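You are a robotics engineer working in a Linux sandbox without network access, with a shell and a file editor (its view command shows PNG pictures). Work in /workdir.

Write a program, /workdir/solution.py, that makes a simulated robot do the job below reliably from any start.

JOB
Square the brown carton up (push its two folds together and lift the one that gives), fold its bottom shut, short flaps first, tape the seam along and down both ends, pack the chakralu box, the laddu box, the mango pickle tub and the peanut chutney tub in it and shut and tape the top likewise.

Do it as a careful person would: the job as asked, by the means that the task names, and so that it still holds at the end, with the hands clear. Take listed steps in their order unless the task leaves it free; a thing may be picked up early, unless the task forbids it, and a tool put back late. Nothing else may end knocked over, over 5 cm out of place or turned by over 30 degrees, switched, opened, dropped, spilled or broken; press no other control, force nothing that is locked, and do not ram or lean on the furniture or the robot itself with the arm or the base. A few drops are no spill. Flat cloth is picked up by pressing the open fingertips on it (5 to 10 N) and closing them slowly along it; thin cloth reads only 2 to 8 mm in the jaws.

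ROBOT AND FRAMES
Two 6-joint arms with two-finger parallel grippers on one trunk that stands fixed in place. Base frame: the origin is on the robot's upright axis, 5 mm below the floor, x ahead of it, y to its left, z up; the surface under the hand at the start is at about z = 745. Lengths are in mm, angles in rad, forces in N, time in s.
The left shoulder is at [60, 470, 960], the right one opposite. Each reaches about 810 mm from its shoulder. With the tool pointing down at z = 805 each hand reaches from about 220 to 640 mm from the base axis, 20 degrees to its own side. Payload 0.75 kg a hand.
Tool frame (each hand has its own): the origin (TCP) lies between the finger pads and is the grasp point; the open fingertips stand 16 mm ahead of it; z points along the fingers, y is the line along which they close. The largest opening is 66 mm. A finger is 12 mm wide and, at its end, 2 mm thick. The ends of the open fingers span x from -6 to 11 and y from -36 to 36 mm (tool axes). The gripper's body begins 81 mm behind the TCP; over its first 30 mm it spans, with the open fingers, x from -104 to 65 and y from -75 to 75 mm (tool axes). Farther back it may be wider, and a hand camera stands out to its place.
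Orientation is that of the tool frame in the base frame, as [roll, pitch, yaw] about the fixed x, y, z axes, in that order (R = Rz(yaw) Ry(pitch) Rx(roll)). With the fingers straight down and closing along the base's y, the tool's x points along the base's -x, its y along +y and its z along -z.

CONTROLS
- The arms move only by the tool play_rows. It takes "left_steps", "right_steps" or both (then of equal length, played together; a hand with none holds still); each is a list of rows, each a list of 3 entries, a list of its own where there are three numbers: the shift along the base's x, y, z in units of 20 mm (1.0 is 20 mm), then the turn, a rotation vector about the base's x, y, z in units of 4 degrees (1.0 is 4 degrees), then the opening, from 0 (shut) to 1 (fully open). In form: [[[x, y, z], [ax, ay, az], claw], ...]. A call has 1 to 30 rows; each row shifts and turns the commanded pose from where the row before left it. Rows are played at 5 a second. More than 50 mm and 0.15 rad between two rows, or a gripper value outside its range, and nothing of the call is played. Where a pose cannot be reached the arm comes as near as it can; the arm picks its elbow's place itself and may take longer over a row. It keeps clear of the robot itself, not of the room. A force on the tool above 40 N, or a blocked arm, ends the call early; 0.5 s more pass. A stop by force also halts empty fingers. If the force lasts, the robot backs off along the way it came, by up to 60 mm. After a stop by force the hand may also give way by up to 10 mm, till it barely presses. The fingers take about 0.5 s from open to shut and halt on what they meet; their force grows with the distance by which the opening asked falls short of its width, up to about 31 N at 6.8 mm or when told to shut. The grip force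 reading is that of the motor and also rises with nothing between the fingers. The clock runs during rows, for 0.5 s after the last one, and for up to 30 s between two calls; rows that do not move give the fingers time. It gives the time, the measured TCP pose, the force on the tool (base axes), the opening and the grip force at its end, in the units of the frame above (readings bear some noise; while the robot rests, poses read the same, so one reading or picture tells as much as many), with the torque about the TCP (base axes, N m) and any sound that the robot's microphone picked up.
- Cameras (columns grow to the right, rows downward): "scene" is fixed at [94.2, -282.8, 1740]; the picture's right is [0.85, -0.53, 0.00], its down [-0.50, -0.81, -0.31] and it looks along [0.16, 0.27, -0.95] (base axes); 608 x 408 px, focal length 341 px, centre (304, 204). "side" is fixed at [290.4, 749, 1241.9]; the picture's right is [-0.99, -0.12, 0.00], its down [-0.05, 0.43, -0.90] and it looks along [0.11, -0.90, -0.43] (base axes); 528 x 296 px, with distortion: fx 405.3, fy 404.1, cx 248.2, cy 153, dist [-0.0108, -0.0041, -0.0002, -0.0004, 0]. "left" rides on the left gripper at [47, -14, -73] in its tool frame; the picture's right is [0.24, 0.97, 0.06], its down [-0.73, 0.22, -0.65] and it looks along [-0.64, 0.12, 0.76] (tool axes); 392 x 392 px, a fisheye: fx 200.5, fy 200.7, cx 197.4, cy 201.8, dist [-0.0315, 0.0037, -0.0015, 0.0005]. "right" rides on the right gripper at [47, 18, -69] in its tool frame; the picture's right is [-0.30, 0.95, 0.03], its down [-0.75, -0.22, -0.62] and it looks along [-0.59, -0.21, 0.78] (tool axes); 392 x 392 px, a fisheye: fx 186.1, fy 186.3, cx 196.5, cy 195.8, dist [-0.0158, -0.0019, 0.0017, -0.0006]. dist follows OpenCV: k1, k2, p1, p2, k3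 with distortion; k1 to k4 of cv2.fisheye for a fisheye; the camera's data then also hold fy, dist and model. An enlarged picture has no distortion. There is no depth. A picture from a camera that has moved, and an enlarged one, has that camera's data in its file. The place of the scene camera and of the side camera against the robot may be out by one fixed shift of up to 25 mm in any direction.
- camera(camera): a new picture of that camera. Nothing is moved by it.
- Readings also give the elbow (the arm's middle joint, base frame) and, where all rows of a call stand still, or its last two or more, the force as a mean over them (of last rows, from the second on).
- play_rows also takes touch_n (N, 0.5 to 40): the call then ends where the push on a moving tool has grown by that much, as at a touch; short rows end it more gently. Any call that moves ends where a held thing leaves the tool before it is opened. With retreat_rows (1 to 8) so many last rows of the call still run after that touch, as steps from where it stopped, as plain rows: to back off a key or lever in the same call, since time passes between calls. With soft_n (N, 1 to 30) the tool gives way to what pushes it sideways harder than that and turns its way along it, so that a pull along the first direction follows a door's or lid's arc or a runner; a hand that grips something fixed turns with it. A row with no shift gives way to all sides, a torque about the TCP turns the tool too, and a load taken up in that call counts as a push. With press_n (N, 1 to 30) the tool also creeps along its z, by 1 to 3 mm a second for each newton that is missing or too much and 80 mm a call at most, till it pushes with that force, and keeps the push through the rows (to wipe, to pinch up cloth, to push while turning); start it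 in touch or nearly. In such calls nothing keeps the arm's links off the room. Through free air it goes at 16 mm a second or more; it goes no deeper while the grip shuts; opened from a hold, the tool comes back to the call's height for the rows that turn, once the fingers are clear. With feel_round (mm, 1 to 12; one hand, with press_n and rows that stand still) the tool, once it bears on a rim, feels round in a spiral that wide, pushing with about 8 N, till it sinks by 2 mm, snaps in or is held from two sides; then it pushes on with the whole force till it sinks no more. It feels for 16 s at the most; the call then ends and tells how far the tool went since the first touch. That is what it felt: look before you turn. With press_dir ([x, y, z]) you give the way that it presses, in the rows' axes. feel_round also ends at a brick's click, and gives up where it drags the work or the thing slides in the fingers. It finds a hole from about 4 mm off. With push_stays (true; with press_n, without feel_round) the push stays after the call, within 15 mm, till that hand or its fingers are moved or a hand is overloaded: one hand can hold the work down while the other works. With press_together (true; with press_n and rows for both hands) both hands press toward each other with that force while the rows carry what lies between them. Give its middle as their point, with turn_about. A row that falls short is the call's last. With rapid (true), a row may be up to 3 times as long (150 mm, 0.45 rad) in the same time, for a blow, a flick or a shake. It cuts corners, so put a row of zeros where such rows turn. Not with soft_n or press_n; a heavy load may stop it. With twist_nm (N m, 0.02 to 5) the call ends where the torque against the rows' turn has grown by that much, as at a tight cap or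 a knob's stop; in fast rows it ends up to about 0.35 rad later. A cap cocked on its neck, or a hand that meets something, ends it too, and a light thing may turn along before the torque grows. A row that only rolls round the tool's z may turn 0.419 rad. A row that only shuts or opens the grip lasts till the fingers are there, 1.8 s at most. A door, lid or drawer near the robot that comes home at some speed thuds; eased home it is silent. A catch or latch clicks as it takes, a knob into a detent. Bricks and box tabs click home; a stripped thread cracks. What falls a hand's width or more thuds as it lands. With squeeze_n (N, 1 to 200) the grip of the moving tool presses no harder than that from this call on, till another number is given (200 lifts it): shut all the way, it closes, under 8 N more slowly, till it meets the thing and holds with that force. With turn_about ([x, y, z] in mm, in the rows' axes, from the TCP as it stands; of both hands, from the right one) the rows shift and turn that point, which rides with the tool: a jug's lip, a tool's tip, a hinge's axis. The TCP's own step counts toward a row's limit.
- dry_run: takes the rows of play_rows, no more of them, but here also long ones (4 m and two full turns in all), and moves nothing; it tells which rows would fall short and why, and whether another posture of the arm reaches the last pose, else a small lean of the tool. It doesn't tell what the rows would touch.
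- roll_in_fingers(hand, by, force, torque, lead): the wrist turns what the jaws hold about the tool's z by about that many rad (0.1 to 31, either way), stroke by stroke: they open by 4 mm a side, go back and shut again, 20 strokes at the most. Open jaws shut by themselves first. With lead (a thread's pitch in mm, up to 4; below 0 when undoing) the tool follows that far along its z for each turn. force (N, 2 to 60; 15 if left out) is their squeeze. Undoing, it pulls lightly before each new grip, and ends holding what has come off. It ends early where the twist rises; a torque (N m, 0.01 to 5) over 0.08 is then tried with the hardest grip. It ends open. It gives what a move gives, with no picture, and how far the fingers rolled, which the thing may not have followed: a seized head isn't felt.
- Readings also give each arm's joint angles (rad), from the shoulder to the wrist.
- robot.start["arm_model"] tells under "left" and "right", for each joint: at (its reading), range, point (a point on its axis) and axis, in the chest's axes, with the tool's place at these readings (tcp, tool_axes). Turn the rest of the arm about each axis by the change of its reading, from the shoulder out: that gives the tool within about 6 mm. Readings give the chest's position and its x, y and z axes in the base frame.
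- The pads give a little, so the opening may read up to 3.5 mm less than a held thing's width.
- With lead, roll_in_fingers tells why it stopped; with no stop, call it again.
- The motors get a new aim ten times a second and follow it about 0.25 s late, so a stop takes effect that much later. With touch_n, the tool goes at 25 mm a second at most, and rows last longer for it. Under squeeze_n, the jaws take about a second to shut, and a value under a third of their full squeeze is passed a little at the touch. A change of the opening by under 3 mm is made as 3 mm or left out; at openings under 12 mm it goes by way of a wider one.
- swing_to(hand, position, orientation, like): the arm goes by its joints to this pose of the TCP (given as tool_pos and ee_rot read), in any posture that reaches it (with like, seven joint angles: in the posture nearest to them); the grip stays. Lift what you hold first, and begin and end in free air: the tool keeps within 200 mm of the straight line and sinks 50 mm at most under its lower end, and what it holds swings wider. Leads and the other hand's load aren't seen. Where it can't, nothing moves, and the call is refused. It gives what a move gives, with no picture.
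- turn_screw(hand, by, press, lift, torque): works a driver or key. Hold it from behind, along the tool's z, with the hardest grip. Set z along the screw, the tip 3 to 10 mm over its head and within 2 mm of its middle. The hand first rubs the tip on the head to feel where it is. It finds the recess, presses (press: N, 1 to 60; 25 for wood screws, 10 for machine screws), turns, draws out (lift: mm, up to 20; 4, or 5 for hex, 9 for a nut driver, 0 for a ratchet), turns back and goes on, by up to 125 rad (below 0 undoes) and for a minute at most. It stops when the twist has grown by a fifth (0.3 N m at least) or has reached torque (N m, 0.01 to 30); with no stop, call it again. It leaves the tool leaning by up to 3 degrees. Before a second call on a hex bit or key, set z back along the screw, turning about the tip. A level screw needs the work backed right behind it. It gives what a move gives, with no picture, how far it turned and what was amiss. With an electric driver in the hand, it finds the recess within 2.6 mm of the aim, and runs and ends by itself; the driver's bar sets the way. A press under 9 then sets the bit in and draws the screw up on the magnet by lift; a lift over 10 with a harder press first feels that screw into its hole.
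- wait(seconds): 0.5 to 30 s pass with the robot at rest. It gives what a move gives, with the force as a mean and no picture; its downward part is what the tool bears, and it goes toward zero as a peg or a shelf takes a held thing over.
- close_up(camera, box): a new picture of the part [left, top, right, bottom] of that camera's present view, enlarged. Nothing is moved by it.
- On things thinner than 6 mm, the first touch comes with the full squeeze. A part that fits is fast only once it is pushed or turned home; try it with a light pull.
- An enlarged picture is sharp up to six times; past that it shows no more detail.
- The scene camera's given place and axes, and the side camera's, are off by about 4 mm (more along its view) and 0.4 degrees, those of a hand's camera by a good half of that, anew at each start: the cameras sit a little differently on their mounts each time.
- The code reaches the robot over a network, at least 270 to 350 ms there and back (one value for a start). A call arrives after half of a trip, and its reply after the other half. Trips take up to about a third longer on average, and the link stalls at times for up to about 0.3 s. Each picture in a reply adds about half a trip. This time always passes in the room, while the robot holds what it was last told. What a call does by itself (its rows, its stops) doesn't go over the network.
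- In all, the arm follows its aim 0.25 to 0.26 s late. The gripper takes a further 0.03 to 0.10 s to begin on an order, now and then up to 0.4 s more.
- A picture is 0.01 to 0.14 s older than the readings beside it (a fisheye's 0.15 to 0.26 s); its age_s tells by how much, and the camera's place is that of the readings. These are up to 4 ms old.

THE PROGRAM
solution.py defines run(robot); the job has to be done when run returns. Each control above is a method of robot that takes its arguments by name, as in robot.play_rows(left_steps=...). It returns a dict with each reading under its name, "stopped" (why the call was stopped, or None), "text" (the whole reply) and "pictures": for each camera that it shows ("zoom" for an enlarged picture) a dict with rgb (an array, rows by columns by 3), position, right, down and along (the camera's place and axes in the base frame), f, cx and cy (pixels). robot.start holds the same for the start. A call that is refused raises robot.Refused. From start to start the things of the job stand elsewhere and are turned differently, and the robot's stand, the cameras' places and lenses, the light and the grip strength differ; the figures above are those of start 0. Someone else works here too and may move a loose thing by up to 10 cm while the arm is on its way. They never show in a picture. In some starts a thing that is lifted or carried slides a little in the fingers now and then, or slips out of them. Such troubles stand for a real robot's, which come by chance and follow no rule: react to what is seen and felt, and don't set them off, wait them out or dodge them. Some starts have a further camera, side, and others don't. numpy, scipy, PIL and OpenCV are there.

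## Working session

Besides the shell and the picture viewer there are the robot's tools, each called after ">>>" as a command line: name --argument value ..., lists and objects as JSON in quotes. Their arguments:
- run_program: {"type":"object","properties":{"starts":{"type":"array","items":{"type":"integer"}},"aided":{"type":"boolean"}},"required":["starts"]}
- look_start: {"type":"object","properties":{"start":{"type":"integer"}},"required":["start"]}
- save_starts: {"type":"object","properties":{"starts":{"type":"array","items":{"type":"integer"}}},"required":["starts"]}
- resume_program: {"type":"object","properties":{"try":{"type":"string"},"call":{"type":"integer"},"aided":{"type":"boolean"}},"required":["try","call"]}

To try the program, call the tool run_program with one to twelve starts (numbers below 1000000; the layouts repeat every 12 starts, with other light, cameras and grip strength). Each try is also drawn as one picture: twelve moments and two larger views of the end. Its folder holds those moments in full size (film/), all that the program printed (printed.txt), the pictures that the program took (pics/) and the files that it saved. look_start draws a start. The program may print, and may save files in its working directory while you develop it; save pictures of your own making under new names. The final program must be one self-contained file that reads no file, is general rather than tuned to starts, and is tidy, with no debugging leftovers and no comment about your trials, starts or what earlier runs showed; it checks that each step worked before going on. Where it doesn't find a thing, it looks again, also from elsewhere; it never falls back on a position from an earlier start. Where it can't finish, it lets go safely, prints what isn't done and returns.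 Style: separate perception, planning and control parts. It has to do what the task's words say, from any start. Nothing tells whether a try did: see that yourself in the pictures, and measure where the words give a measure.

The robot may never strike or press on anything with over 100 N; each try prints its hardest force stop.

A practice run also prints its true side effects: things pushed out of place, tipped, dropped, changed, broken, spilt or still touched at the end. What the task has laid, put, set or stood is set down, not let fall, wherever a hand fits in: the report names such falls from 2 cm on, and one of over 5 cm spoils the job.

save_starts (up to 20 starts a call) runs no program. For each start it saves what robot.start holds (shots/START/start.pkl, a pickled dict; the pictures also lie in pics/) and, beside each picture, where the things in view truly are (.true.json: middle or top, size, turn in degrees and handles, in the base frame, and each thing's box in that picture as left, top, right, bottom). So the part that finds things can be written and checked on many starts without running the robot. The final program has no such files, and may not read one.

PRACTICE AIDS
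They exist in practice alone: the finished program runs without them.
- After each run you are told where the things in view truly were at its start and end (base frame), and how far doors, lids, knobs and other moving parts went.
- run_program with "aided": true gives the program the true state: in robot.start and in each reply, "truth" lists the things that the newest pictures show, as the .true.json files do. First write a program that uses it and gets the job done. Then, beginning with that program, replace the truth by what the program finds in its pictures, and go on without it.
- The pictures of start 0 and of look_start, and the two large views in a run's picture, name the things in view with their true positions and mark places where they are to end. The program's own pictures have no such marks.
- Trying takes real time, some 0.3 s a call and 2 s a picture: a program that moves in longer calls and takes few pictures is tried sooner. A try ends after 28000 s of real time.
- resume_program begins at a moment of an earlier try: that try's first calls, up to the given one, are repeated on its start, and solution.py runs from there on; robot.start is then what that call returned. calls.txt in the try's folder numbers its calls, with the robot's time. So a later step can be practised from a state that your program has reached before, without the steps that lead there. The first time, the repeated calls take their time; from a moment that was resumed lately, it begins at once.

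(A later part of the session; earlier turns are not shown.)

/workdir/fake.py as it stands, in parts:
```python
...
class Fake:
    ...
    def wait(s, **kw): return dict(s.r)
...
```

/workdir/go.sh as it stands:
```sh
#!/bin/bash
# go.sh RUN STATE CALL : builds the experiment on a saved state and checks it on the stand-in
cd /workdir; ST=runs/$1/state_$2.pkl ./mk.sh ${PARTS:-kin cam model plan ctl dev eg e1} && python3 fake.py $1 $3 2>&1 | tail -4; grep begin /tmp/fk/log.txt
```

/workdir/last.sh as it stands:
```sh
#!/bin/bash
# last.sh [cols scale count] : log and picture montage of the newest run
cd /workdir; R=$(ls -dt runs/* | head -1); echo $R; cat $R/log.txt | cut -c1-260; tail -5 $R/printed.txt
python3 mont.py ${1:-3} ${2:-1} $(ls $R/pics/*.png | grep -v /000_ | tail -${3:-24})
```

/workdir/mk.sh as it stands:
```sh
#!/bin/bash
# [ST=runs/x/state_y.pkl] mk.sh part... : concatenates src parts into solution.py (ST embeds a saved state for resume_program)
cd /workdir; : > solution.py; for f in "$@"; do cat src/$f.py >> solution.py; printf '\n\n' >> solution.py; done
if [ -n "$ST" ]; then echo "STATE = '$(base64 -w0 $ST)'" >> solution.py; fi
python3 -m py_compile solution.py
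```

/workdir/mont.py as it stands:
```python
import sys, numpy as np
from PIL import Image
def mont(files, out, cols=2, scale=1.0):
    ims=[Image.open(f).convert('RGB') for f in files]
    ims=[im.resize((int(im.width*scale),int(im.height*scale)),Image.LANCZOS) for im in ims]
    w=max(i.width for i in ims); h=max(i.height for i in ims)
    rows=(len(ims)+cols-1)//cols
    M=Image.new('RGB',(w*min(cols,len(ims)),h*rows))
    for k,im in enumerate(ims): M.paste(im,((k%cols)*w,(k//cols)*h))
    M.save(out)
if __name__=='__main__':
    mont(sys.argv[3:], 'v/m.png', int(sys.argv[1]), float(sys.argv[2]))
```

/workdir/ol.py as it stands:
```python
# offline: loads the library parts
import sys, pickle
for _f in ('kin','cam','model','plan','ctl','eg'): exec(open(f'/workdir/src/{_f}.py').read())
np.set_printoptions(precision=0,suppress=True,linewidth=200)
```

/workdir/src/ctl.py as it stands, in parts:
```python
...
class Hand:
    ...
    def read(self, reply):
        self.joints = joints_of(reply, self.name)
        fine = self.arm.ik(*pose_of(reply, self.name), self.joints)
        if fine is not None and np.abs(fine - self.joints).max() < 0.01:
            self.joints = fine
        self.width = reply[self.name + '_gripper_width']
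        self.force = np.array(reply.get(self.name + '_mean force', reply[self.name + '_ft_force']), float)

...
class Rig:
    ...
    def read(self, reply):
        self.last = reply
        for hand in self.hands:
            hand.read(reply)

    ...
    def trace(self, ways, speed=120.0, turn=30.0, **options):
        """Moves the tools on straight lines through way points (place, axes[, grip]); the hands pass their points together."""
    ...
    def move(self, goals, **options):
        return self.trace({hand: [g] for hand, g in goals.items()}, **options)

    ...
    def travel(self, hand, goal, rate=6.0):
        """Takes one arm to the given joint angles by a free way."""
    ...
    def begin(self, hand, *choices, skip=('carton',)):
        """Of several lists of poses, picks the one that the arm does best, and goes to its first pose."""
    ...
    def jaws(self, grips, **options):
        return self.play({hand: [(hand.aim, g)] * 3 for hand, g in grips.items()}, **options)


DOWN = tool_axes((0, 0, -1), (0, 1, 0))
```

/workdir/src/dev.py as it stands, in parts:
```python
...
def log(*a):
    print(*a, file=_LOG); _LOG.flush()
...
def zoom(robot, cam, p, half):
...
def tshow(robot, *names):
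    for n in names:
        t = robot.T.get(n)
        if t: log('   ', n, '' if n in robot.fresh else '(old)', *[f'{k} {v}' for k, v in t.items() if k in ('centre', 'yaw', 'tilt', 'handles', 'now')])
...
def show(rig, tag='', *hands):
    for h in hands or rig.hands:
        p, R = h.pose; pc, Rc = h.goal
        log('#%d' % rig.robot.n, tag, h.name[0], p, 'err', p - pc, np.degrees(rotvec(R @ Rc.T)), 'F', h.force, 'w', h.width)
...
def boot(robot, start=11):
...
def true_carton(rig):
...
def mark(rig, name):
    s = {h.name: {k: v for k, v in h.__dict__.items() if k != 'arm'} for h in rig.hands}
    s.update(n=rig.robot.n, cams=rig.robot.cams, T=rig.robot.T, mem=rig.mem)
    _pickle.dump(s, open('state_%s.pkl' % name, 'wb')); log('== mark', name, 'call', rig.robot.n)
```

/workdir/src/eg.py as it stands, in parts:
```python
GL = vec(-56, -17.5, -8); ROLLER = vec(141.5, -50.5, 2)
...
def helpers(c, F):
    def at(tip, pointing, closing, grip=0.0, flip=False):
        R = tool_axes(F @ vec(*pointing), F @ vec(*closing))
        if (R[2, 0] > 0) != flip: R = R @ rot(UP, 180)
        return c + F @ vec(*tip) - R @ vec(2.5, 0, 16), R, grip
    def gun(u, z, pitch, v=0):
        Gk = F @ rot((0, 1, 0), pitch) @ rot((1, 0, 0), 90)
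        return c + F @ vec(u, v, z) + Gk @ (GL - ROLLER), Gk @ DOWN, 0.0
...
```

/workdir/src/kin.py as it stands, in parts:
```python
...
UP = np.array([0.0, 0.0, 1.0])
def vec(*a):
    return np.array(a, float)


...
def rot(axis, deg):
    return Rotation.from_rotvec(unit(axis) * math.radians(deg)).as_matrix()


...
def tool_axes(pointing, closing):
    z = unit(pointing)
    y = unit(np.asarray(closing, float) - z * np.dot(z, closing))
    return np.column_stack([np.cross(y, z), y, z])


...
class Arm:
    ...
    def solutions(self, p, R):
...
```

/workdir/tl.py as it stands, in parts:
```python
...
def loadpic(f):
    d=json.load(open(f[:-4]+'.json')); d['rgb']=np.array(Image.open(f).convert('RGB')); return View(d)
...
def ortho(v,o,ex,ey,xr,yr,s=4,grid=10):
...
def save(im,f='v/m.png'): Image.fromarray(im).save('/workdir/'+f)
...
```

View /workdir/v/m.png

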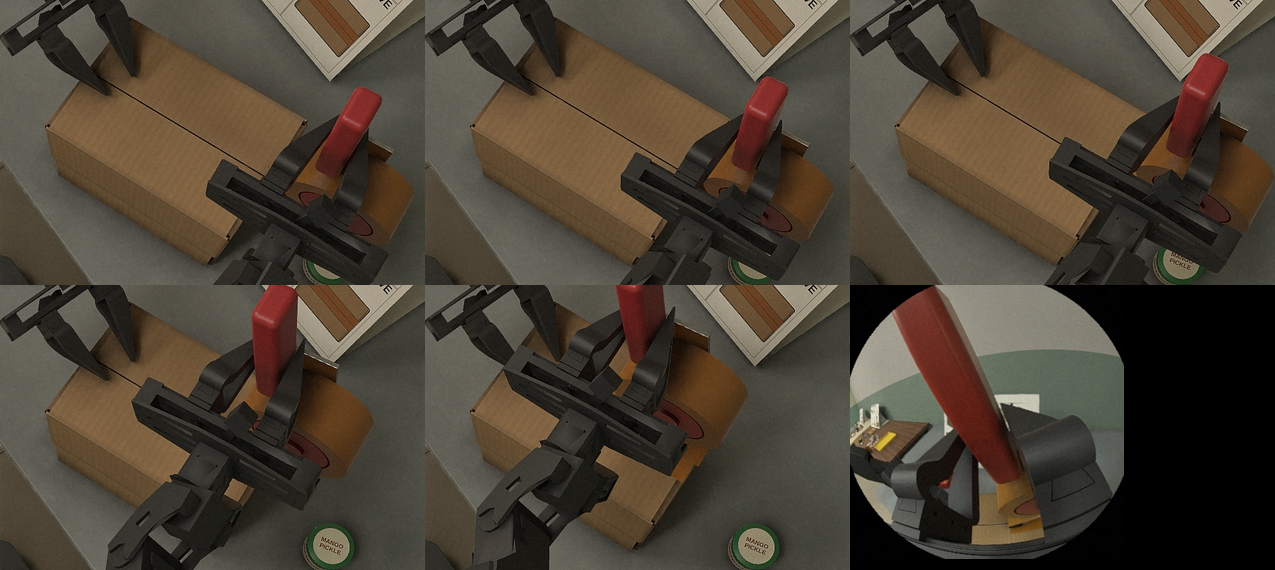

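```bash
cd /workdir && cp src/e1.py src/e_tape1.py
cat > src/e1.py <<'E'
def run(robot):
    robot, rig = boot(robot); L, Rt = rig.hands
    def look(cam='side'):
        zoom(robot, cam, vec(440, -60, 900), 150); tshow(robot, 'red tape gun'); return true_carton(rig)
    c, F = look('scene'); F = rot(UP, math.degrees(math.atan2(F[1, 0], F[0, 0]))); at, gun = helpers(c, F)
    hold = lambda u, v, z, grip: at((u, v, z), (0.85, -0.3, -0.43), (0.33, 0.94, 0), grip)
    rig.move({L: hold(-75, 0, 90, 0.5)}, speed=30); look('scene')
    rig.move({L: hold(-140, 200, 120, 0.5)}); rig.travel(L, np.radians([10, -10, 100, 0, 80, 0]))
    rig.trace({Rt: [gun(-90, 54, 35)]}, speed=30, turn=12); show(rig, '', Rt); look('scene')
    mark(rig, 'end')
    rig.trace({Rt: [gun(-112, 56, 35), gun(-122, 50, 35), gun(-124, 38, 35)]}, speed=15); show(rig, '', Rt); look()
    rig.trace({Rt: [gun(-118, 0, 35)]}, speed=15); show(rig, '', Rt); look()
    mark(rig, 'down')
    rig.trace({Rt: [gun(-118, 0, 55)]}, speed=15, turn=10); show(rig, '', Rt); look()
    rig.trace({Rt: [gun(-140, 0, 55)]}, speed=15); show(rig, '', Rt); look()
    rig.trace({Rt: [gun(-190, 0, 55)]}, speed=15); show(rig, '', Rt); look(); look('scene')
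E
./go.sh 035_start11 half 142
```

```text
fake ok
```

>>> resume_program --try "035_start11" --call 142 --aided true

```text
start 11: the program ran to its end; ended at 394 s after 19 calls; force stops 2, the hardest at 40 N; side effects: parcel gun is still touched; picture: runs/036_start11/film.png
truly, at the start (base frame, mm): brown carton middle [446.0, 51.0, 744.0], turned -79.0 degrees; chakralu box middle [569.0, 262.0, 762.0], turned -157.0 degrees; brown carton inside top [402.0, 43.0, 820.0], turned -79.0 degrees; laddu box middle [435.0, 315.0, 760.0], turned -155.0 degrees; mango pickle tub middle [531.0, -264.0, 761.0], turned -56.0 degrees; peanut chutney tub middle [350.0, -313.0, 761.0], turned -83.0 degrees; brown carton back bottom flap middle [386.0, -113.0, 753.0], turned to 0.0 degrees (shut 90.0, open 0.0); brown carton back wall middle [474.0, -96.0, 753.0], turned to 178.0 degrees (shut 90.0, open 0.0); brown carton left bottom flap middle [356.0, 70.0, 750.0], turned to 0.0 degrees (shut 90.0, open 0.0); brown carton front bottom flap middle [359.0, 35.0, 744.0], turned to 0.0 degrees (shut 90.0, open 0.0); brown carton left wall middle [440.0, 85.0, 750.0], turned to 2.0 degrees (shut 90.0, open 0.0); brown carton back top flap middle [561.0, -80.0, 753.0], turned to 0.0 degrees (shut 90.0, open 0.0); brown carton left top flap middle [523.0, 101.0, 750.0], turned to 0.0 degrees (shut 90.0, open 0.0); brown carton front top flap middle [533.0, 67.0, 744.0], turned to 0.0 degrees (shut 90.0, open 0.0); red tape gun middle [482.0, -432.0, 771.0], turned -3.0 degrees
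truly, at the end (base frame, mm): brown carton middle [375.0, -100.0, 868.0], turned -65.0 degrees; chakralu box middle [569.0, 262.0, 762.0], turned -157.0 degrees; brown carton inside top [445.0, -68.0, 913.0], turned -65.0 degrees; laddu box middle [435.0, 315.0, 760.0], turned -155.0 degrees; mango pickle tub middle [534.0, -264.0, 761.0], turned -56.0 degrees; peanut chutney tub middle [350.0, -313.0, 761.0], turned -83.0 degrees; red tape gun middle [351.0, 152.0, 1039.0], turned -61.0 degrees; brown carton left bottom flap middle [414.0, -4.0, 915.0], turned to 90.0 degrees (shut 90.0, open 0.0); brown carton left wall middle [399.0, 31.0, 868.0], turned to 87.8 degrees (shut 90.0, open 0.0); brown carton front bottom flap middle [410.0, -84.0, 919.0], turned to 90.3 degrees (shut 90.0, open 0.0); brown carton back bottom flap middle [482.0, -57.0, 919.0], turned to 90.3 degrees (shut 90.0, open 0.0); brown carton left top flap middle [399.0, 31.0, 783.0], turned to 0.4 degrees (shut 90.0, open 0.0); brown carton back wall middle [517.0, -41.0, 868.0], turned to 92.2 degrees (shut 90.0, open 0.0); brown carton right bottom flap middle [478.0, -137.0, 915.0], turned to 90.0 degrees (shut 90.0, open 0.0); brown carton back top flap middle [515.0, -41.0, 779.0], turned to 2.4 degrees (shut 90.0, open 0.0); brown carton front top flap middle [375.0, -100.0, 779.0], turned to 0.8 degrees (shut 90.0, open 0.0)
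truly, parts that move: brown carton back bottom flap turns from 90 (shut) to 0 (open) degrees: 0 at the start, 0 to 90.3 on the way, 90.3 at the end; brown carton back wall turns from 90 (shut) to 0 (open) degrees: 178 at the start, 92.2 to 178 on the way, 92.2 at the end; brown carton left bottom flap turns from 90 (shut) to 0 (open) degrees: 0 at the start, 0 to 90 on the way, 90 at the end; brown carton front bottom flap turns from 90 (shut) to 0 (open) degrees: 0 at the start, 0 to 90.3 on the way, 90.3 at the end; brown carton left wall turns from 90 (shut) to 0 (open) degrees: 2 at the start, 2 to 87.8 on the way, 87.8 at the end; brown carton back top flap turns from 90 (shut) to 0 (open) degrees: 0 at the start, 0 to 2.5 on the way, 2.4 at the end; brown carton left top flap turns from 90 (shut) to 0 (open) degrees: 0 at the start, 0 to 0.4 on the way, 0.4 at the end; brown carton front top flap turns from 90 (shut) to 0 (open) degrees: 0 at the start, 0 to 0.8 on the way, 0.8 at the end
```

```bash
cd /workdir && ./last.sh 3 0.8 6
```

```text
runs/036_start11
    red tape gun  centre [466.0, -101.0, 1081.0] yaw -47.0 tilt 94 handles [[446.0, -72.0, 1170.0]]
    carton [441.5 -58.6 868.1] az -66.0 up [0.0, -0.0, 1.0] skew 87.8 [[90, 90, 90, 90], [1, 0, 2, 0]] n 10 res 0.6
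    red tape gun  centre [466.0, -101.0, 1081.0] yaw -47.0 tilt 94 handles [[446.0, -71.0, 1170.0]]
    carton [441.5 -58.6 868.1] az -66.0 up [0.0, -0.0, 1.0] skew 87.8 [[90, 90, 90, 90], [1, 0, 2, 0]] n 10 res 0.6
#148 play_rows heard: rip, rip
#149 play_rows heard: rip, rip
#149  r [ 355.3  155.7 1074.9] err [-0.5 -2.4 12.5] [ 0.8 -0.7  0.1] F [ -4.1 -21.1  -3.1] w 21.8
    red tape gun  centre [374.0, 101.0, 1054.0] yaw -64.0 tilt 90 handles [[336.0, 179.0, 1092.0]]
    carton [441.5 -58.7 868.1] az -66.0 up [0.0, -0.0, 1.0] skew 87.8 [[90, 90, 90, 90], [1, 0, 2, 0]] n 10 res 0.7
== mark end call 150
#151  r [ 341.8  187.1 1057.2] err [-0.1 -2.  10.8] [ 1.1 -0.3  0.2] F [1.5 0.8 0.2] w 21.8
    red tape gun  centre [360.0, 132.0, 1034.0] yaw -65.0 tilt 90 handles [[323.0, 210.0, 1074.0]]
    carton [443.5 -63.4 868.1] az -65.6 up [0.0, 0.0, 1.0] skew 87.8 [[90, 90, 90, 90], [1, 0, 2, 0]] n 10 res 0.7
#153  r [ 345.   181.2 1011.7] err [ 0.6 -2.5  3.3] [ 0.5 -0.1  0.1] F [ 2.2 21.  -7.7] w 21.8
    red tape gun  centre [363.0, 126.0, 989.0] yaw -65.0 tilt 90 handles [[326.0, 204.0, 1029.0]]
    carton [445.9 -70.4 868.1] az -65.2 up [-0.0, -0.0, 1.0] skew 87.8 [[90, 90, 90, 90], [1, 0, 2, 0]] n 10 res 0.7
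== mark down call 154
#155 play_rows heard: snap | stops so far: 1, the hardest at 40 N | stopped in row 4 (right hand): the force on the tool passed its limit at 40 N (the readings are from after the stop); the commanded pose is now the measured one
#155  r [347.7 178.4 996.1] err [0. 0. 0.] [0. 0. 0.] F [ -3.8 -17.4  -2.3] w 21.8
    red tape gun  centre [364.0, 123.0, 972.0] yaw -66.0 tilt 88 handles [[329.0, 201.0, 1014.0]]
    carton [445.9 -70.4 868.1] az -65.2 up [-0.0, -0.0, 1.0] skew 87.8 [[90, 90, 90, 90], [1, 0, 2, 0]] n 10 res 0.7
#157 play_rows stops so far: 2, the hardest at 40 N | stopped in row 6 (right hand): the force on the tool passed its limit at 40 N (the readings are from after the stop); the commanded pose is now the measured one
#157  r [ 350.6  179.6 1002.9] err [0. 0. 0.] [0. 0. 0.] F [-0.8 -4.8 -3.1] w 21.8
    red tape gun  centre [368.0, 125.0, 975.0] yaw -65.0 tilt 89 handles [[332.0, 200.0, 1022.0]]
    carton [445.9 -70.4 868.1] az -65.2 up [-0.0, -0.0, 1.0] skew 87.8 [[90, 90, 90, 90], [1, 0, 2, 0]] n 10 res 0.7
#159 play_rows stops so far: 2, the hardest at 40 N
#159  r [ 336.   196.3 1081. ] err [-2.1 -1.4 32.1] [ 2.  -1.7  0.4] F [ -1.1 -10.2  -0.1] w 21.8
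    red tape gun  centre [351.0, 152.0, 1039.0] yaw -61.0 tilt 92 handles [[320.0, 211.0, 1106.0]]
    carton [445.9 -70.4 868.1] az -65.2 up [-0.0, -0.0, 1.0] skew 87.8 [[90, 90, 90, 90], [1, 0, 2, 0]] n 10 res 0.7
    red tape gun  centre [351.0, 152.0, 1039.0] yaw -61.0 tilt 92 handles [[320.0, 211.0, 1106.0]]
    carton [445.9 -70.4 868.1] az -65.2 up [-0.0, -0.0, 1.0] skew 87.8 [[90, 90, 90, 90], [1, 0, 2, 0]] n 10 res 0.7
```

View /workdir/v/m.png

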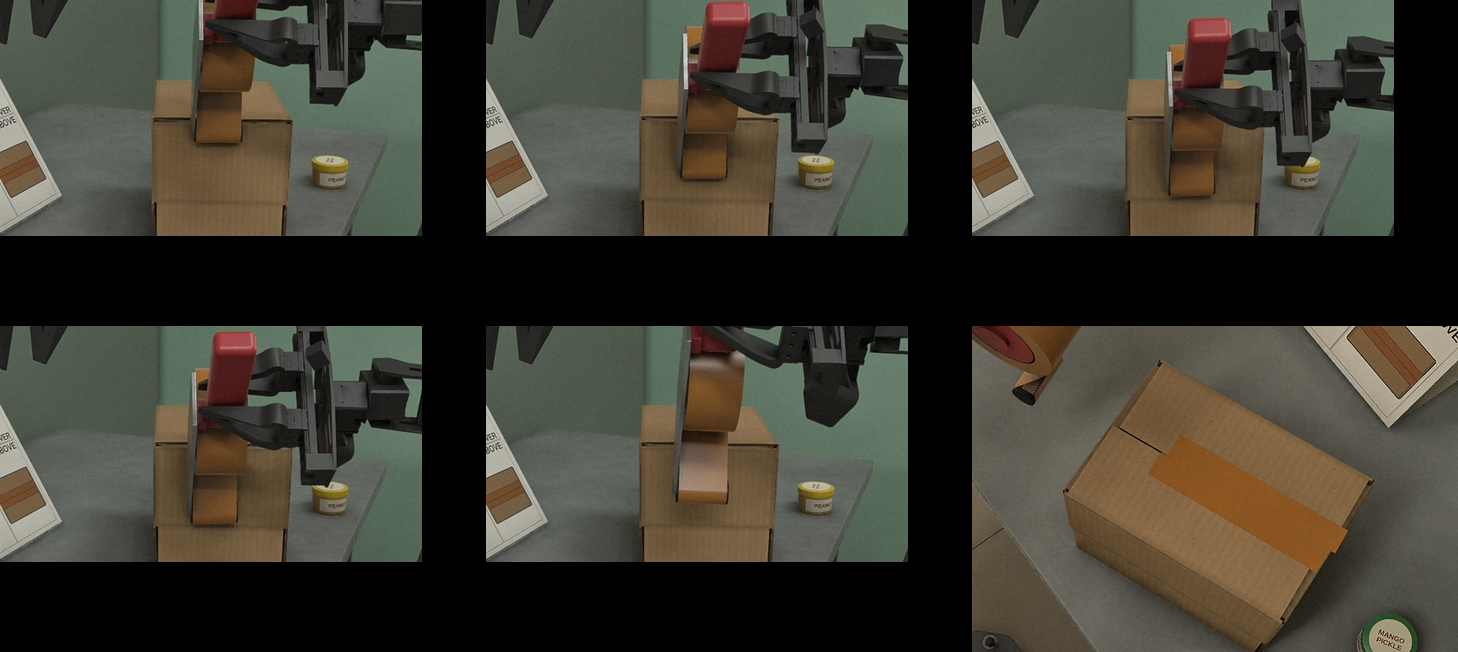

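```bash
cd /workdir && ls runs/036_start11/film runs/036_start11/pics | tr '\n' ' '; python3 - <<'E'
from tl import *
f=sorted(glob.glob('runs/036_start11/pics/*zoom.png'))[-1]
v=loadpic(f); F=rot(UP,-65.2)
a=ortho(v,vec(445.9,-70.4,868.1+52.3),F[:,0],F[:,1],(-130,160),(-90,90),s=3)
im=np.array(Image.open('runs/036_start11/film.png').convert('RGB')); print(im.shape)
save(a)
E
```

```text
runs/036_start11/film: 00_335s.png 01_335s.png 02_353s.png 03_353s.png 04_353s.png 05_353s.png 06_375s.png 07_375s.png 08_375s.png 09_375s.png 10_394s.png 11_394s.png  runs/036_start11/pics: 189_right.json 189_right.png 190_zoom.json 190_zoom.png 192_zoom.json 192_zoom.png 198_zoom.json 198_zoom.png 200_zoom.json 200_zoom.png 202_zoom.json 202_zoom.png 204_zoom.json 204_zoom.png 206_zoom.json 206_zoom.png 208_zoom.json 208_zoom.png 209_zoom.json 209_zoom.png (1000, 1280, 3)
```

View /workdir/v/m.png

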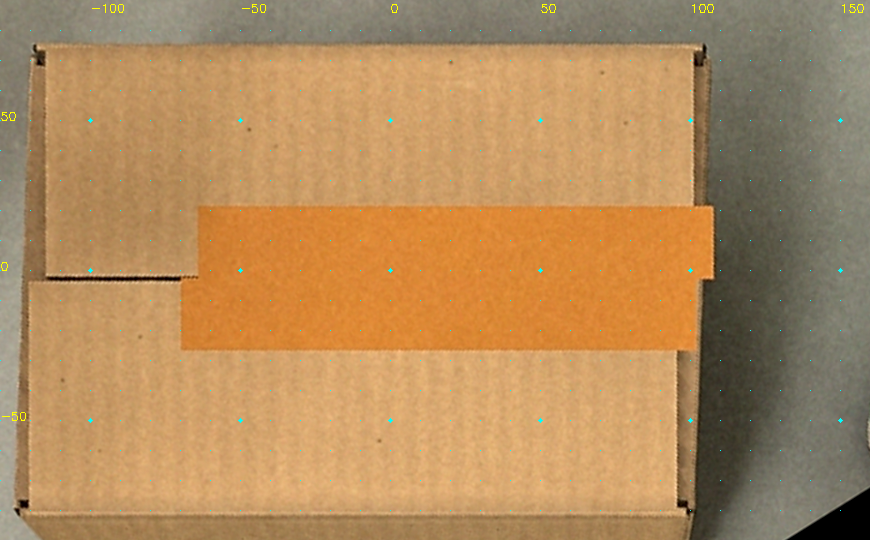

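View /workdir/runs/036_start11/film.png

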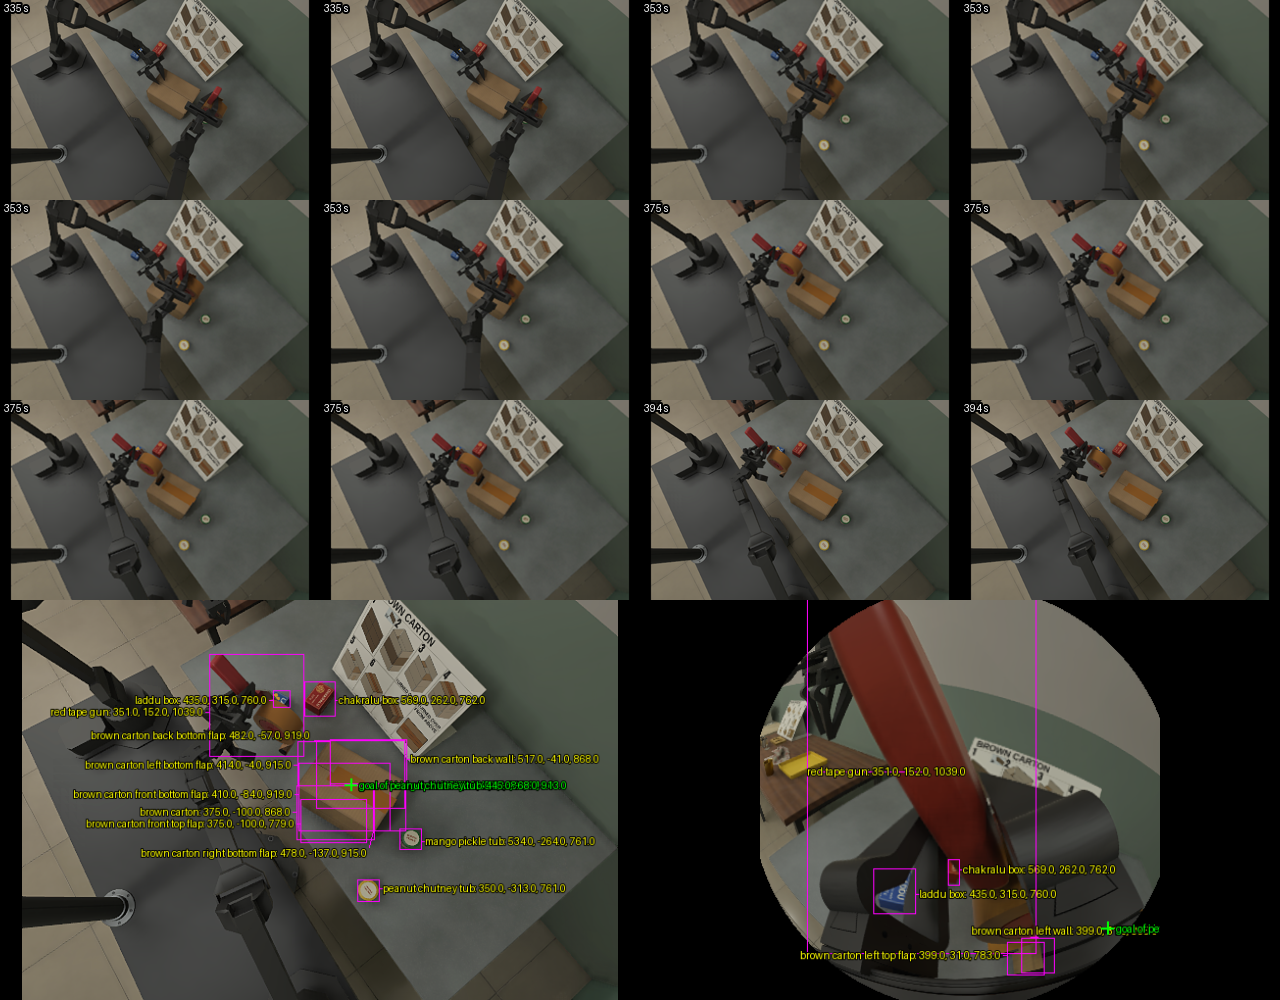

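```bash
cd /workdir
cat > src/e1.py <<'E'
def run(robot):
    robot, rig = boot(robot); L, Rt = rig.hands
    def look(cam='side'):
        zoom(robot, cam, vec(455, -90, 920), 150); return true_carton(rig)
    c, F = look('scene'); F = rot(UP, math.degrees(math.atan2(F[1, 0], F[0, 0]))); at, gun = helpers(c, F)
    def go(u, z, p, speed=15):
        rig.move({Rt: gun(u, z, p, -5)}, speed=speed, turn=12)
        q, R = Rt.pose; log((u, z, p), F.T @ (q + R @ DOWN.T @ (ROLLER - GL) - c), F.T @ Rt.force)
    hold = lambda u, v, z, grip: at((u, v, z), (0.85, -0.3, -0.43), (0.33, 0.94, 0), grip)
    rig.move({L: hold(-75, 0, 20, 0.5)}, speed=30)
    go(135, 15, 85)
    for u in (120, 110, 100, 92): go(u, 15, 85)
    look('scene')
    for z in (25, 35, 45): go(92, z, 85)
    look('scene')
    for z in (35, 25, 15, 5): go(92, z, 85)
    look('scene')
    go(140, 5, 85); go(220, 5, 85, 40)
    zoom(robot, 'right', c + F @ vec(113, 0, 20), 100)
E
./go.sh 034_start11 held 130
```

```text
           ~~~~~~~~~~^^^^^^^^^^^^^^^^^^^^^^^^^^^^^^^^^^^^^^^^^^^^^^^^^^^^^
  File "solution.py", line 480, in trace
    raise Failed('the %s hand cannot reach %s' % (hand.name, np.round(end[0])))
Failed: the right hand cannot reach [ 542. -272. 1073.]
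```

>>> resume_program --try "034_start11" --call 130 --aided true

```text
start 11: the program crashed; ended at 364 s after 18 calls; force stops 0; side effects: parcel back bottom is still touched; parcel front bottom is still touched; parcel gun is still touched; picture: runs/037_start11/film.png
truly, at the start (base frame, mm): brown carton middle [446.0, 51.0, 744.0], turned -79.0 degrees; chakralu box middle [569.0, 262.0, 762.0], turned -157.0 degrees; brown carton inside top [402.0, 43.0, 820.0], turned -79.0 degrees; laddu box middle [435.0, 315.0, 760.0], turned -155.0 degrees; mango pickle tub middle [531.0, -264.0, 761.0], turned -56.0 degrees; peanut chutney tub middle [350.0, -313.0, 761.0], turned -83.0 degrees; brown carton back bottom flap middle [386.0, -113.0, 753.0], turned to 0.0 degrees (shut 90.0, open 0.0); brown carton back wall middle [474.0, -96.0, 753.0], turned to 178.0 degrees (shut 90.0, open 0.0); brown carton left bottom flap middle [356.0, 70.0, 750.0], turned to 0.0 degrees (shut 90.0, open 0.0); brown carton front bottom flap middle [359.0, 35.0, 744.0], turned to 0.0 degrees (shut 90.0, open 0.0); brown carton left wall middle [440.0, 85.0, 750.0], turned to 2.0 degrees (shut 90.0, open 0.0); brown carton back top flap middle [561.0, -80.0, 753.0], turned to 0.0 degrees (shut 90.0, open 0.0); brown carton left top flap middle [523.0, 101.0, 750.0], turned to 0.0 degrees (shut 90.0, open 0.0); brown carton front top flap middle [533.0, 67.0, 744.0], turned to 0.0 degrees (shut 90.0, open 0.0); red tape gun middle [482.0, -432.0, 771.0], turned -3.0 degrees
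truly, at the end (base frame, mm): brown carton middle [370.0, -87.0, 868.0], turned -66.0 degrees; chakralu box middle [569.0, 262.0, 762.0], turned -157.0 degrees; brown carton inside top [440.0, -56.0, 913.0], turned -66.0 degrees; laddu box middle [435.0, 315.0, 760.0], turned -155.0 degrees; mango pickle tub middle [534.0, -264.0, 761.0], turned -56.0 degrees; peanut chutney tub middle [350.0, -313.0, 761.0], turned -83.0 degrees; brown carton left bottom flap middle [410.0, 8.0, 915.0], turned to 90.0 degrees (shut 90.0, open 0.0); brown carton left wall middle [396.0, 44.0, 868.0], turned to 87.8 degrees (shut 90.0, open 0.0); red tape gun middle [515.0, -222.0, 1017.0], turned -34.0 degrees; brown carton front bottom flap middle [405.0, -72.0, 919.0], turned to 90.3 degrees (shut 90.0, open 0.0); brown carton back bottom flap middle [478.0, -45.0, 919.0], turned to 90.3 degrees (shut 90.0, open 0.0); brown carton back wall middle [513.0, -30.0, 868.0], turned to 92.2 degrees (shut 90.0, open 0.0); brown carton right bottom flap middle [473.0, -125.0, 915.0], turned to 90.0 degrees (shut 90.0, open 0.0); brown carton left top flap middle [396.0, 43.0, 783.0], turned to 0.4 degrees (shut 90.0, open 0.0); brown carton back top flap middle [511.0, -31.0, 779.0], turned to 2.5 degrees (shut 90.0, open 0.0); brown carton front top flap middle [371.0, -87.0, 779.0], turned to 0.7 degrees (shut 90.0, open 0.0)
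truly, parts that move: brown carton back bottom flap turns from 90 (shut) to 0 (open) degrees: 0 at the start, 0 to 90.3 on the way, 90.3 at the end; brown carton back wall turns from 90 (shut) to 0 (open) degrees: 178 at the start, 92.2 to 178 on the way, 92.2 at the end; brown carton left bottom flap turns from 90 (shut) to 0 (open) degrees: 0 at the start, 0 to 90 on the way, 90 at the end; brown carton front bottom flap turns from 90 (shut) to 0 (open) degrees: 0 at the start, 0 to 90.3 on the way, 90.3 at the end; brown carton left wall turns from 90 (shut) to 0 (open) degrees: 2 at the start, 2 to 87.8 on the way, 87.8 at the end; brown carton back top flap turns from 90 (shut) to 0 (open) degrees: 0 at the start, 0 to 2.5 on the way, 2.5 at the end; brown carton left top flap turns from 90 (shut) to 0 (open) degrees: 0 at the start, 0 to 0.4 on the way, 0.4 at the end; brown carton front top flap turns from 90 (shut) to 0 (open) degrees: 0 at the start, 0 to 0.8 on the way, 0.7 at the end
Traceback (most recent call last):
  File "solution.py", line 687, in run
    go(140, 5, 85); go(220, 5, 85, 40)
                    ~~^^^^^^^^^^^^^^^^
  File "solution.py", line 676, in go
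    rig.move({Rt: gun(u, z, p, -5)}, speed=speed, turn=12)
    ~~~~~~~~^^^^^^^^^^^^^^^^^^^^^^^^^^^^^^^^^^^^^^^^^^^^^^
  File "solution.py", line 486, in move
    return self.trace({hand: [g] for hand, g in goals.items()}, **options)
           ~~~~~~~~~~^^^^^^^^^^^^^^^^^^^^^^^^^^^^^^^^^^^^^^^^^^^^^^^^^^^^^
  File "solution.py", line 480, in trace
    raise Failed('the %s hand cannot reach %s' % (hand.name, np.round(end[0])))
<run_path>.Failed: the right hand cannot reach [ 542. -272. 1073.]
```

```bash
cd /workdir && ./last.sh 3 0.8 2
```

```text
runs/037_start11
    carton [441.5 -58.8 868.1] az -66.0 up [0.0, -0.0, 1.0] skew 87.8 [[90, 90, 90, 90], [1, 0, 2, 0]] n 10 res 0.6
(135, 15, 85) [133.6  -4.9  18.1] [  1.6   1.3 -11.5]
(120, 15, 85) [125.7  -2.8  20.7] [  5.3 -10.1  -2.9]
(110, 15, 85) [121.9  -2.1  20.3] [  7.1 -10.4  -1.5]
#136 play_rows heard: rip
(100, 15, 85) [116.   -1.4  19.9] [  8.3 -10.1  -1.3]
(92, 15, 85) [109.1  -1.3  20. ] [  9.1 -10.2  -2.1]
    carton [441.5 -58.6 868.1] az -66.0 up [0.0, -0.0, 1.0] skew 87.8 [[90, 90, 90, 90], [1, 0, 2, 0]] n 10 res 0.6
(92, 25, 85) [107.5  -1.8  26.3] [  3.9   1.7 -14.4]
(92, 35, 85) [107.4  -1.3  36.5] [  5.4   2.2 -13.2]
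#141 play_rows heard: rip
(92, 45, 85) [107.6  -1.6  46.1] [  3.4   1.2 -12. ]
    carton [441.5 -58.5 868.4] az -65.9 up [0.0, -0.0, 1.0] skew 87.8 [[90, 90, 90, 90], [1, 0, 2, 0]] n 10 res 0.5
(92, 35, 85) [107.3  -0.5  41.3] [2.6 0.  2.8]
(92, 25, 85) [107.2  -0.5  31.4] [4.1 2.  3.3]
(92, 15, 85) [107.3  -0.5  21.3] [3.8 1.6 3.2]
(92, 5, 85) [107.3  -0.8  10.6] [3.8 1.2 1.9]
    carton [441.5 -58.5 868.1] az -65.9 up [0.0, -0.0, 1.0] skew 87.8 [[90, 90, 90, 90], [1, 0, 2, 0]] n 10 res 0.7
#148 play_rows heard: snap
(140, 5, 85) [139.3  -3.    9.2] [-3.5 12.7 -8.9]
    return self.trace({hand: [g] for hand, g in goals.items()}, **options)
           ~~~~~~~~~~^^^^^^^^^^^^^^^^^^^^^^^^^^^^^^^^^^^^^^^^^^^^^^^^^^^^^
  File "solution.py", line 480, in trace
    raise Failed('the %s hand cannot reach %s' % (hand.name, np.round(end[0])))
<run_path>.Failed: the right hand cannot reach [ 542. -272. 1073.]
```

View /workdir/v/m.png

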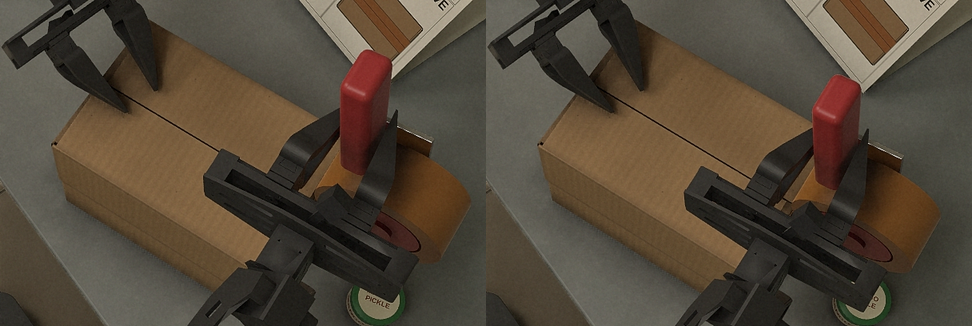

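```bash
cd /workdir
cat > src/e1.py <<'E'
def run(robot):
    robot, rig = boot(robot); L, Rt = rig.hands
    def look(cam='side'):
        zoom(robot, cam, vec(440, -60, 900), 160); return true_carton(rig)
    c, F = look('scene'); F = rot(UP, math.degrees(math.atan2(F[1, 0], F[0, 0]))); at, gun = helpers(c, F)
    def go(u, z, p, speed=15):
        rig.move({Rt: gun(u, z, p, -5)}, speed=speed, turn=12)
        q, R = Rt.pose; log((u, z, round(p)), F.T @ (q + R @ DOWN.T @ (ROLLER - GL) - c), F.T @ Rt.force)
    hold = lambda u, v, z, grip: at((u, v, z), (0.85, -0.3, -0.43), (0.33, 0.94, 0), grip)
    pin = lambda z: at((-70, 52, z), (0.45, -0.55, -0.7), (0.77, 0.63, 0), 0)
    rig.move({L: hold(-75, 0, 25, 0.5)}, speed=30)
    go(135, -25, 85); go(95, -25, 85)
    for z in (-10, 0, 10, 20, 30, 40, 50): go(95, z, 85)
    go(95, 60, 83); go(80, 50, 80)
    for u in (70, 60, 50, 40): go(u, 42, 80)
    rig.move({L: hold(-75, 0, 80, 0.5)}, speed=30); rig.move({L: pin(75)}); rig.move({L: pin(30)}, speed=30); show(rig, '', L)
    look('scene'); mark(rig, 'pin')
    for u in range(20, -101, 20): go(u, 42, np.interp(u, [-100, 40], [48, 80]))
    look('scene')
    for u, z in ((-115, 42), (-122, 40), (-116, 33), (-104, 25), (-102, 15), (-102, 5)): go(u, z, 48)
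    look()
    go(-130, 5, 48); go(-150, 15, 48); go(-160, 100, 48, 40)
    rig.move({L: pin(100)}); look(); look('scene')
    mark(rig, 'taped')
E
./go.sh 034_start11 held 130
```

```text
           ~~~~~~~~~~^^^^^^^^^^^^^^^^^^^^^^^^^^^^^^^^^^^^^^^^^^^^^^^^^^^^^
  File "solution.py", line 480, in trace
    raise Failed('the %s hand cannot reach %s' % (hand.name, np.round(end[0])))
Failed: the right hand cannot reach [ 337.  188. 1137.]
```

```bash
cd /workdir && python3 - <<'E'
exec(open('/workdir/ol.py').read())
A={-1:Arm('left'),1:Arm('right')}
def hold(c, F, side, y, z, roll, lean=0):
    R = tool_axes(-side * F[:, 0], F[:, 1]); 
    if R[:,0]@F[:,2]>0: R=R@rot(UP,180)
    R=rot(F[:,0],roll)@R
    return c + F @ vec(side * (113.6 + 16), y, z), R
for c,az in (((425,-70,868),-67),((405,-62,868),-60)):
  for s in A:
    for roll in (135,90,45,0,-45,-90,-135,-180):
        print(az,s,roll,[np.degrees(q) for q in A[s].solutions(*hold(vec(*c),rot(UP,az),s,40,12,roll))])
E
```

```text
-67 -1 135 [array([ 39.,  39., 118., 150.,  70.,  56.]), array([  39.,   39.,  118.,  -30.,  -70., -124.])]
-67 -1 90 [array([ 39.,  39., 118., 150.,  70., 101.]), array([ 39.,  39., 118., -30., -70., -79.])]
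-67 -1 45 [array([ 39.,  39., 118., 150.,  70., 146.]), array([ 39.,  39., 118., -30., -70., -34.])]
-67 -1 0 [array([  39.,   39.,  118.,  150.,   70., -169.]), array([ 39.,  39., 118., -30., -70.,  11.])]
-67 -1 -45 [array([  39.,   39.,  118.,  150.,   70., -124.]), array([ 39.,  39., 118., -30., -70.,  56.])]
-67 -1 -90 [array([ 39.,  39., 118., 150.,  70., -79.]), array([ 39.,  39., 118., -30., -70., 101.])]
-67 -1 -135 [array([ 39.,  39., 118., 150.,  70., -34.]), array([ 39.,  39., 118., -30., -70., 146.])]
-67 -1 -180 [array([ 39.,  39., 118., 150.,  70.,  11.]), array([  39.,   39.,  118.,  -30.,  -70., -169.])]
-67 1 135 [array([ 12.,  62.,  62.,  84.,  99., 101.]), array([ 12.,  62.,  62., -96., -99., -79.])]
-67 1 90 [array([ 12.,  62.,  62.,  84.,  99., 146.]), array([ 12.,  62.,  62., -96., -99., -34.])]
-67 1 45 [array([  12.,   62.,   62.,   84.,   99., -169.]), array([ 12.,  62.,  62., -96., -99.,  11.])]
-67 1 0 [array([  12.,   62.,   62.,   84.,   99., -124.]), array([ 12.,  62.,  62., -96., -99.,  56.])]
-67 1 -45 [array([ 12.,  62.,  62.,  84.,  99., -79.]), array([ 12.,  62.,  62., -96., -99., 101.])]
-67 1 -90 [array([ 12.,  62.,  62.,  84.,  99., -34.]), array([ 12.,  62.,  62., -96., -99., 146.])]
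-67 1 -135 [array([12., 62., 62., 84., 99., 11.]), array([  12.,   62.,   62.,  -96.,  -99., -169.])]
-67 1 -180 [array([12., 62., 62., 84., 99., 56.]), array([  12.,   62.,   62.,  -96.,  -99., -124.])]
-60 -1 135 [array([ 47.,  36., 127., 166.,  74.,  49.]), array([  47.,   36.,  127.,  -14.,  -74., -131.])]
-60 -1 90 [array([ 47.,  36., 127., 166.,  74.,  94.]), array([ 47.,  36., 127., -14., -74., -86.])]
-60 -1 45 [array([ 47.,  36., 127., 166.,  74., 139.]), array([ 47.,  36., 127., -14., -74., -41.])]
-60 -1 0 [array([  47.,   36.,  127.,  166.,   74., -176.]), array([ 47.,  36., 127., -14., -74.,   4.])]
-60 -1 -45 [array([  47.,   36.,  127.,  166.,   74., -131.]), array([ 47.,  36., 127., -14., -74.,  49.])]
-60 -1 -90 [array([ 47.,  36., 127., 166.,  74., -86.]), array([ 47.,  36., 127., -14., -74.,  94.])]
-60 -1 -135 [array([ 47.,  36., 127., 166.,  74., -41.]), array([ 47.,  36., 127., -14., -74., 139.])]
-60 -1 -180 [array([ 47.,  36., 127., 166.,  74.,   4.]), array([  47.,   36.,  127.,  -14.,  -74., -176.])]
-60 1 135 [array([ 15.,  67.,  52.,  83., 103., 106.]), array([  15.,   67.,   52.,  -97., -103.,  -74.])]
-60 1 90 [array([ 15.,  67.,  52.,  83., 103., 151.]), array([  15.,   67.,   52.,  -97., -103.,  -29.])]
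-60 1 45 [array([  15.,   67.,   52.,   83.,  103., -164.]), array([  15.,   67.,   52.,  -97., -103.,   16.])]
-60 1 0 [array([  15.,   67.,   52.,   83.,  103., -119.]), array([  15.,   67.,   52.,  -97., -103.,   61.])]
-60 1 -45 [array([ 15.,  67.,  52.,  83., 103., -74.]), array([  15.,   67.,   52.,  -97., -103.,  106.])]
-60 1 -90 [array([ 15.,  67.,  52.,  83., 103., -29.]), array([  15.,   67.,   52.,  -97., -103.,  151.])]
-60 1 -135 [array([ 15.,  67.,  52.,  83., 103.,  16.]), array([  15.,   67.,   52.,  -97., -103., -164.])]
-60 1 -180 [array([ 15.,  67.,  52.,  83., 103.,  61.]), array([  15.,   67.,   52.,  -97., -103., -119.])]
```

```bash
cd /workdir && cp src/e1.py src/e_tape2.py && cat > src/e1.py <<'E'
def run(robot):
    robot, rig = boot(robot); L, Rt = rig.hands
    def look(cam='side'):
        zoom(robot, cam, vec(425, -70, 920), 190); return true_carton(rig)
    c, F = look('scene'); F = rot(UP, math.degrees(math.atan2(F[1, 0], F[0, 0])))
    S = {L: -1, Rt: 1}
    def short(side, a, gap=0, flip=1, r=55):
        t = math.radians(a); g = -(1.8 + 2 + gap)
        tip = vec(side * (111.8 - r * math.sin(t) + g * math.cos(t)), 0, 46.5 + r * math.cos(t) + g * math.sin(t))
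        R = tool_axes(F @ vec(0.05 if side < 0 else 0, 0.3 if side > 0 else 0, -1), flip * F[:, 0])
        return c + F @ tip - R @ vec(2.5, 0, 16), R, 0.0
    rig.jaws({L: 0, Rt: 0}); fl = {}
    for h in S:
        ch = [[short(S[h], 0, 22, f, 90), short(S[h], 0, 22, f)] + [short(S[h], a, 0, f) for a in range(0, -106, -15)] for f in (1, -1)]
        fl[h] = 1 if rig.begin(h, *ch) is ch[0] else -1
    rig.trace({h: [short(S[h], 0, 22, fl[h])] + [short(S[h], a, 0, fl[h]) for a in range(0, -46, -15)] for h in S}, speed=40); show(rig); look('scene')
    rig.trace({h: [short(S[h], a, 0, fl[h]) for a in range(-60, -106, -15)] for h in S}, speed=40); show(rig); look('scene')
    rig.wait(10); show(rig)
    rig.trace({h: [short(S[h], a, 0, fl[h]) for a in range(-90, 1, 15)] + [short(S[h], 0, 22, fl[h]), short(S[h], 0, 22, fl[h], 90)] for h in S}, speed=40); look('scene')
    rig.wait(10); look('scene')
    mark(rig, 'out')
E
./go.sh 023_start11 stand 37
```

```text
                 ~~~~~~~~~^^^^^^^^
  File "solution.py", line 530, in begin
    raise Failed('the %s hand cannot reach %s' % (hand.name, np.round(choices[0][-1][0])))
Failed: the left hand cannot reach [376.  89. 917.]
```

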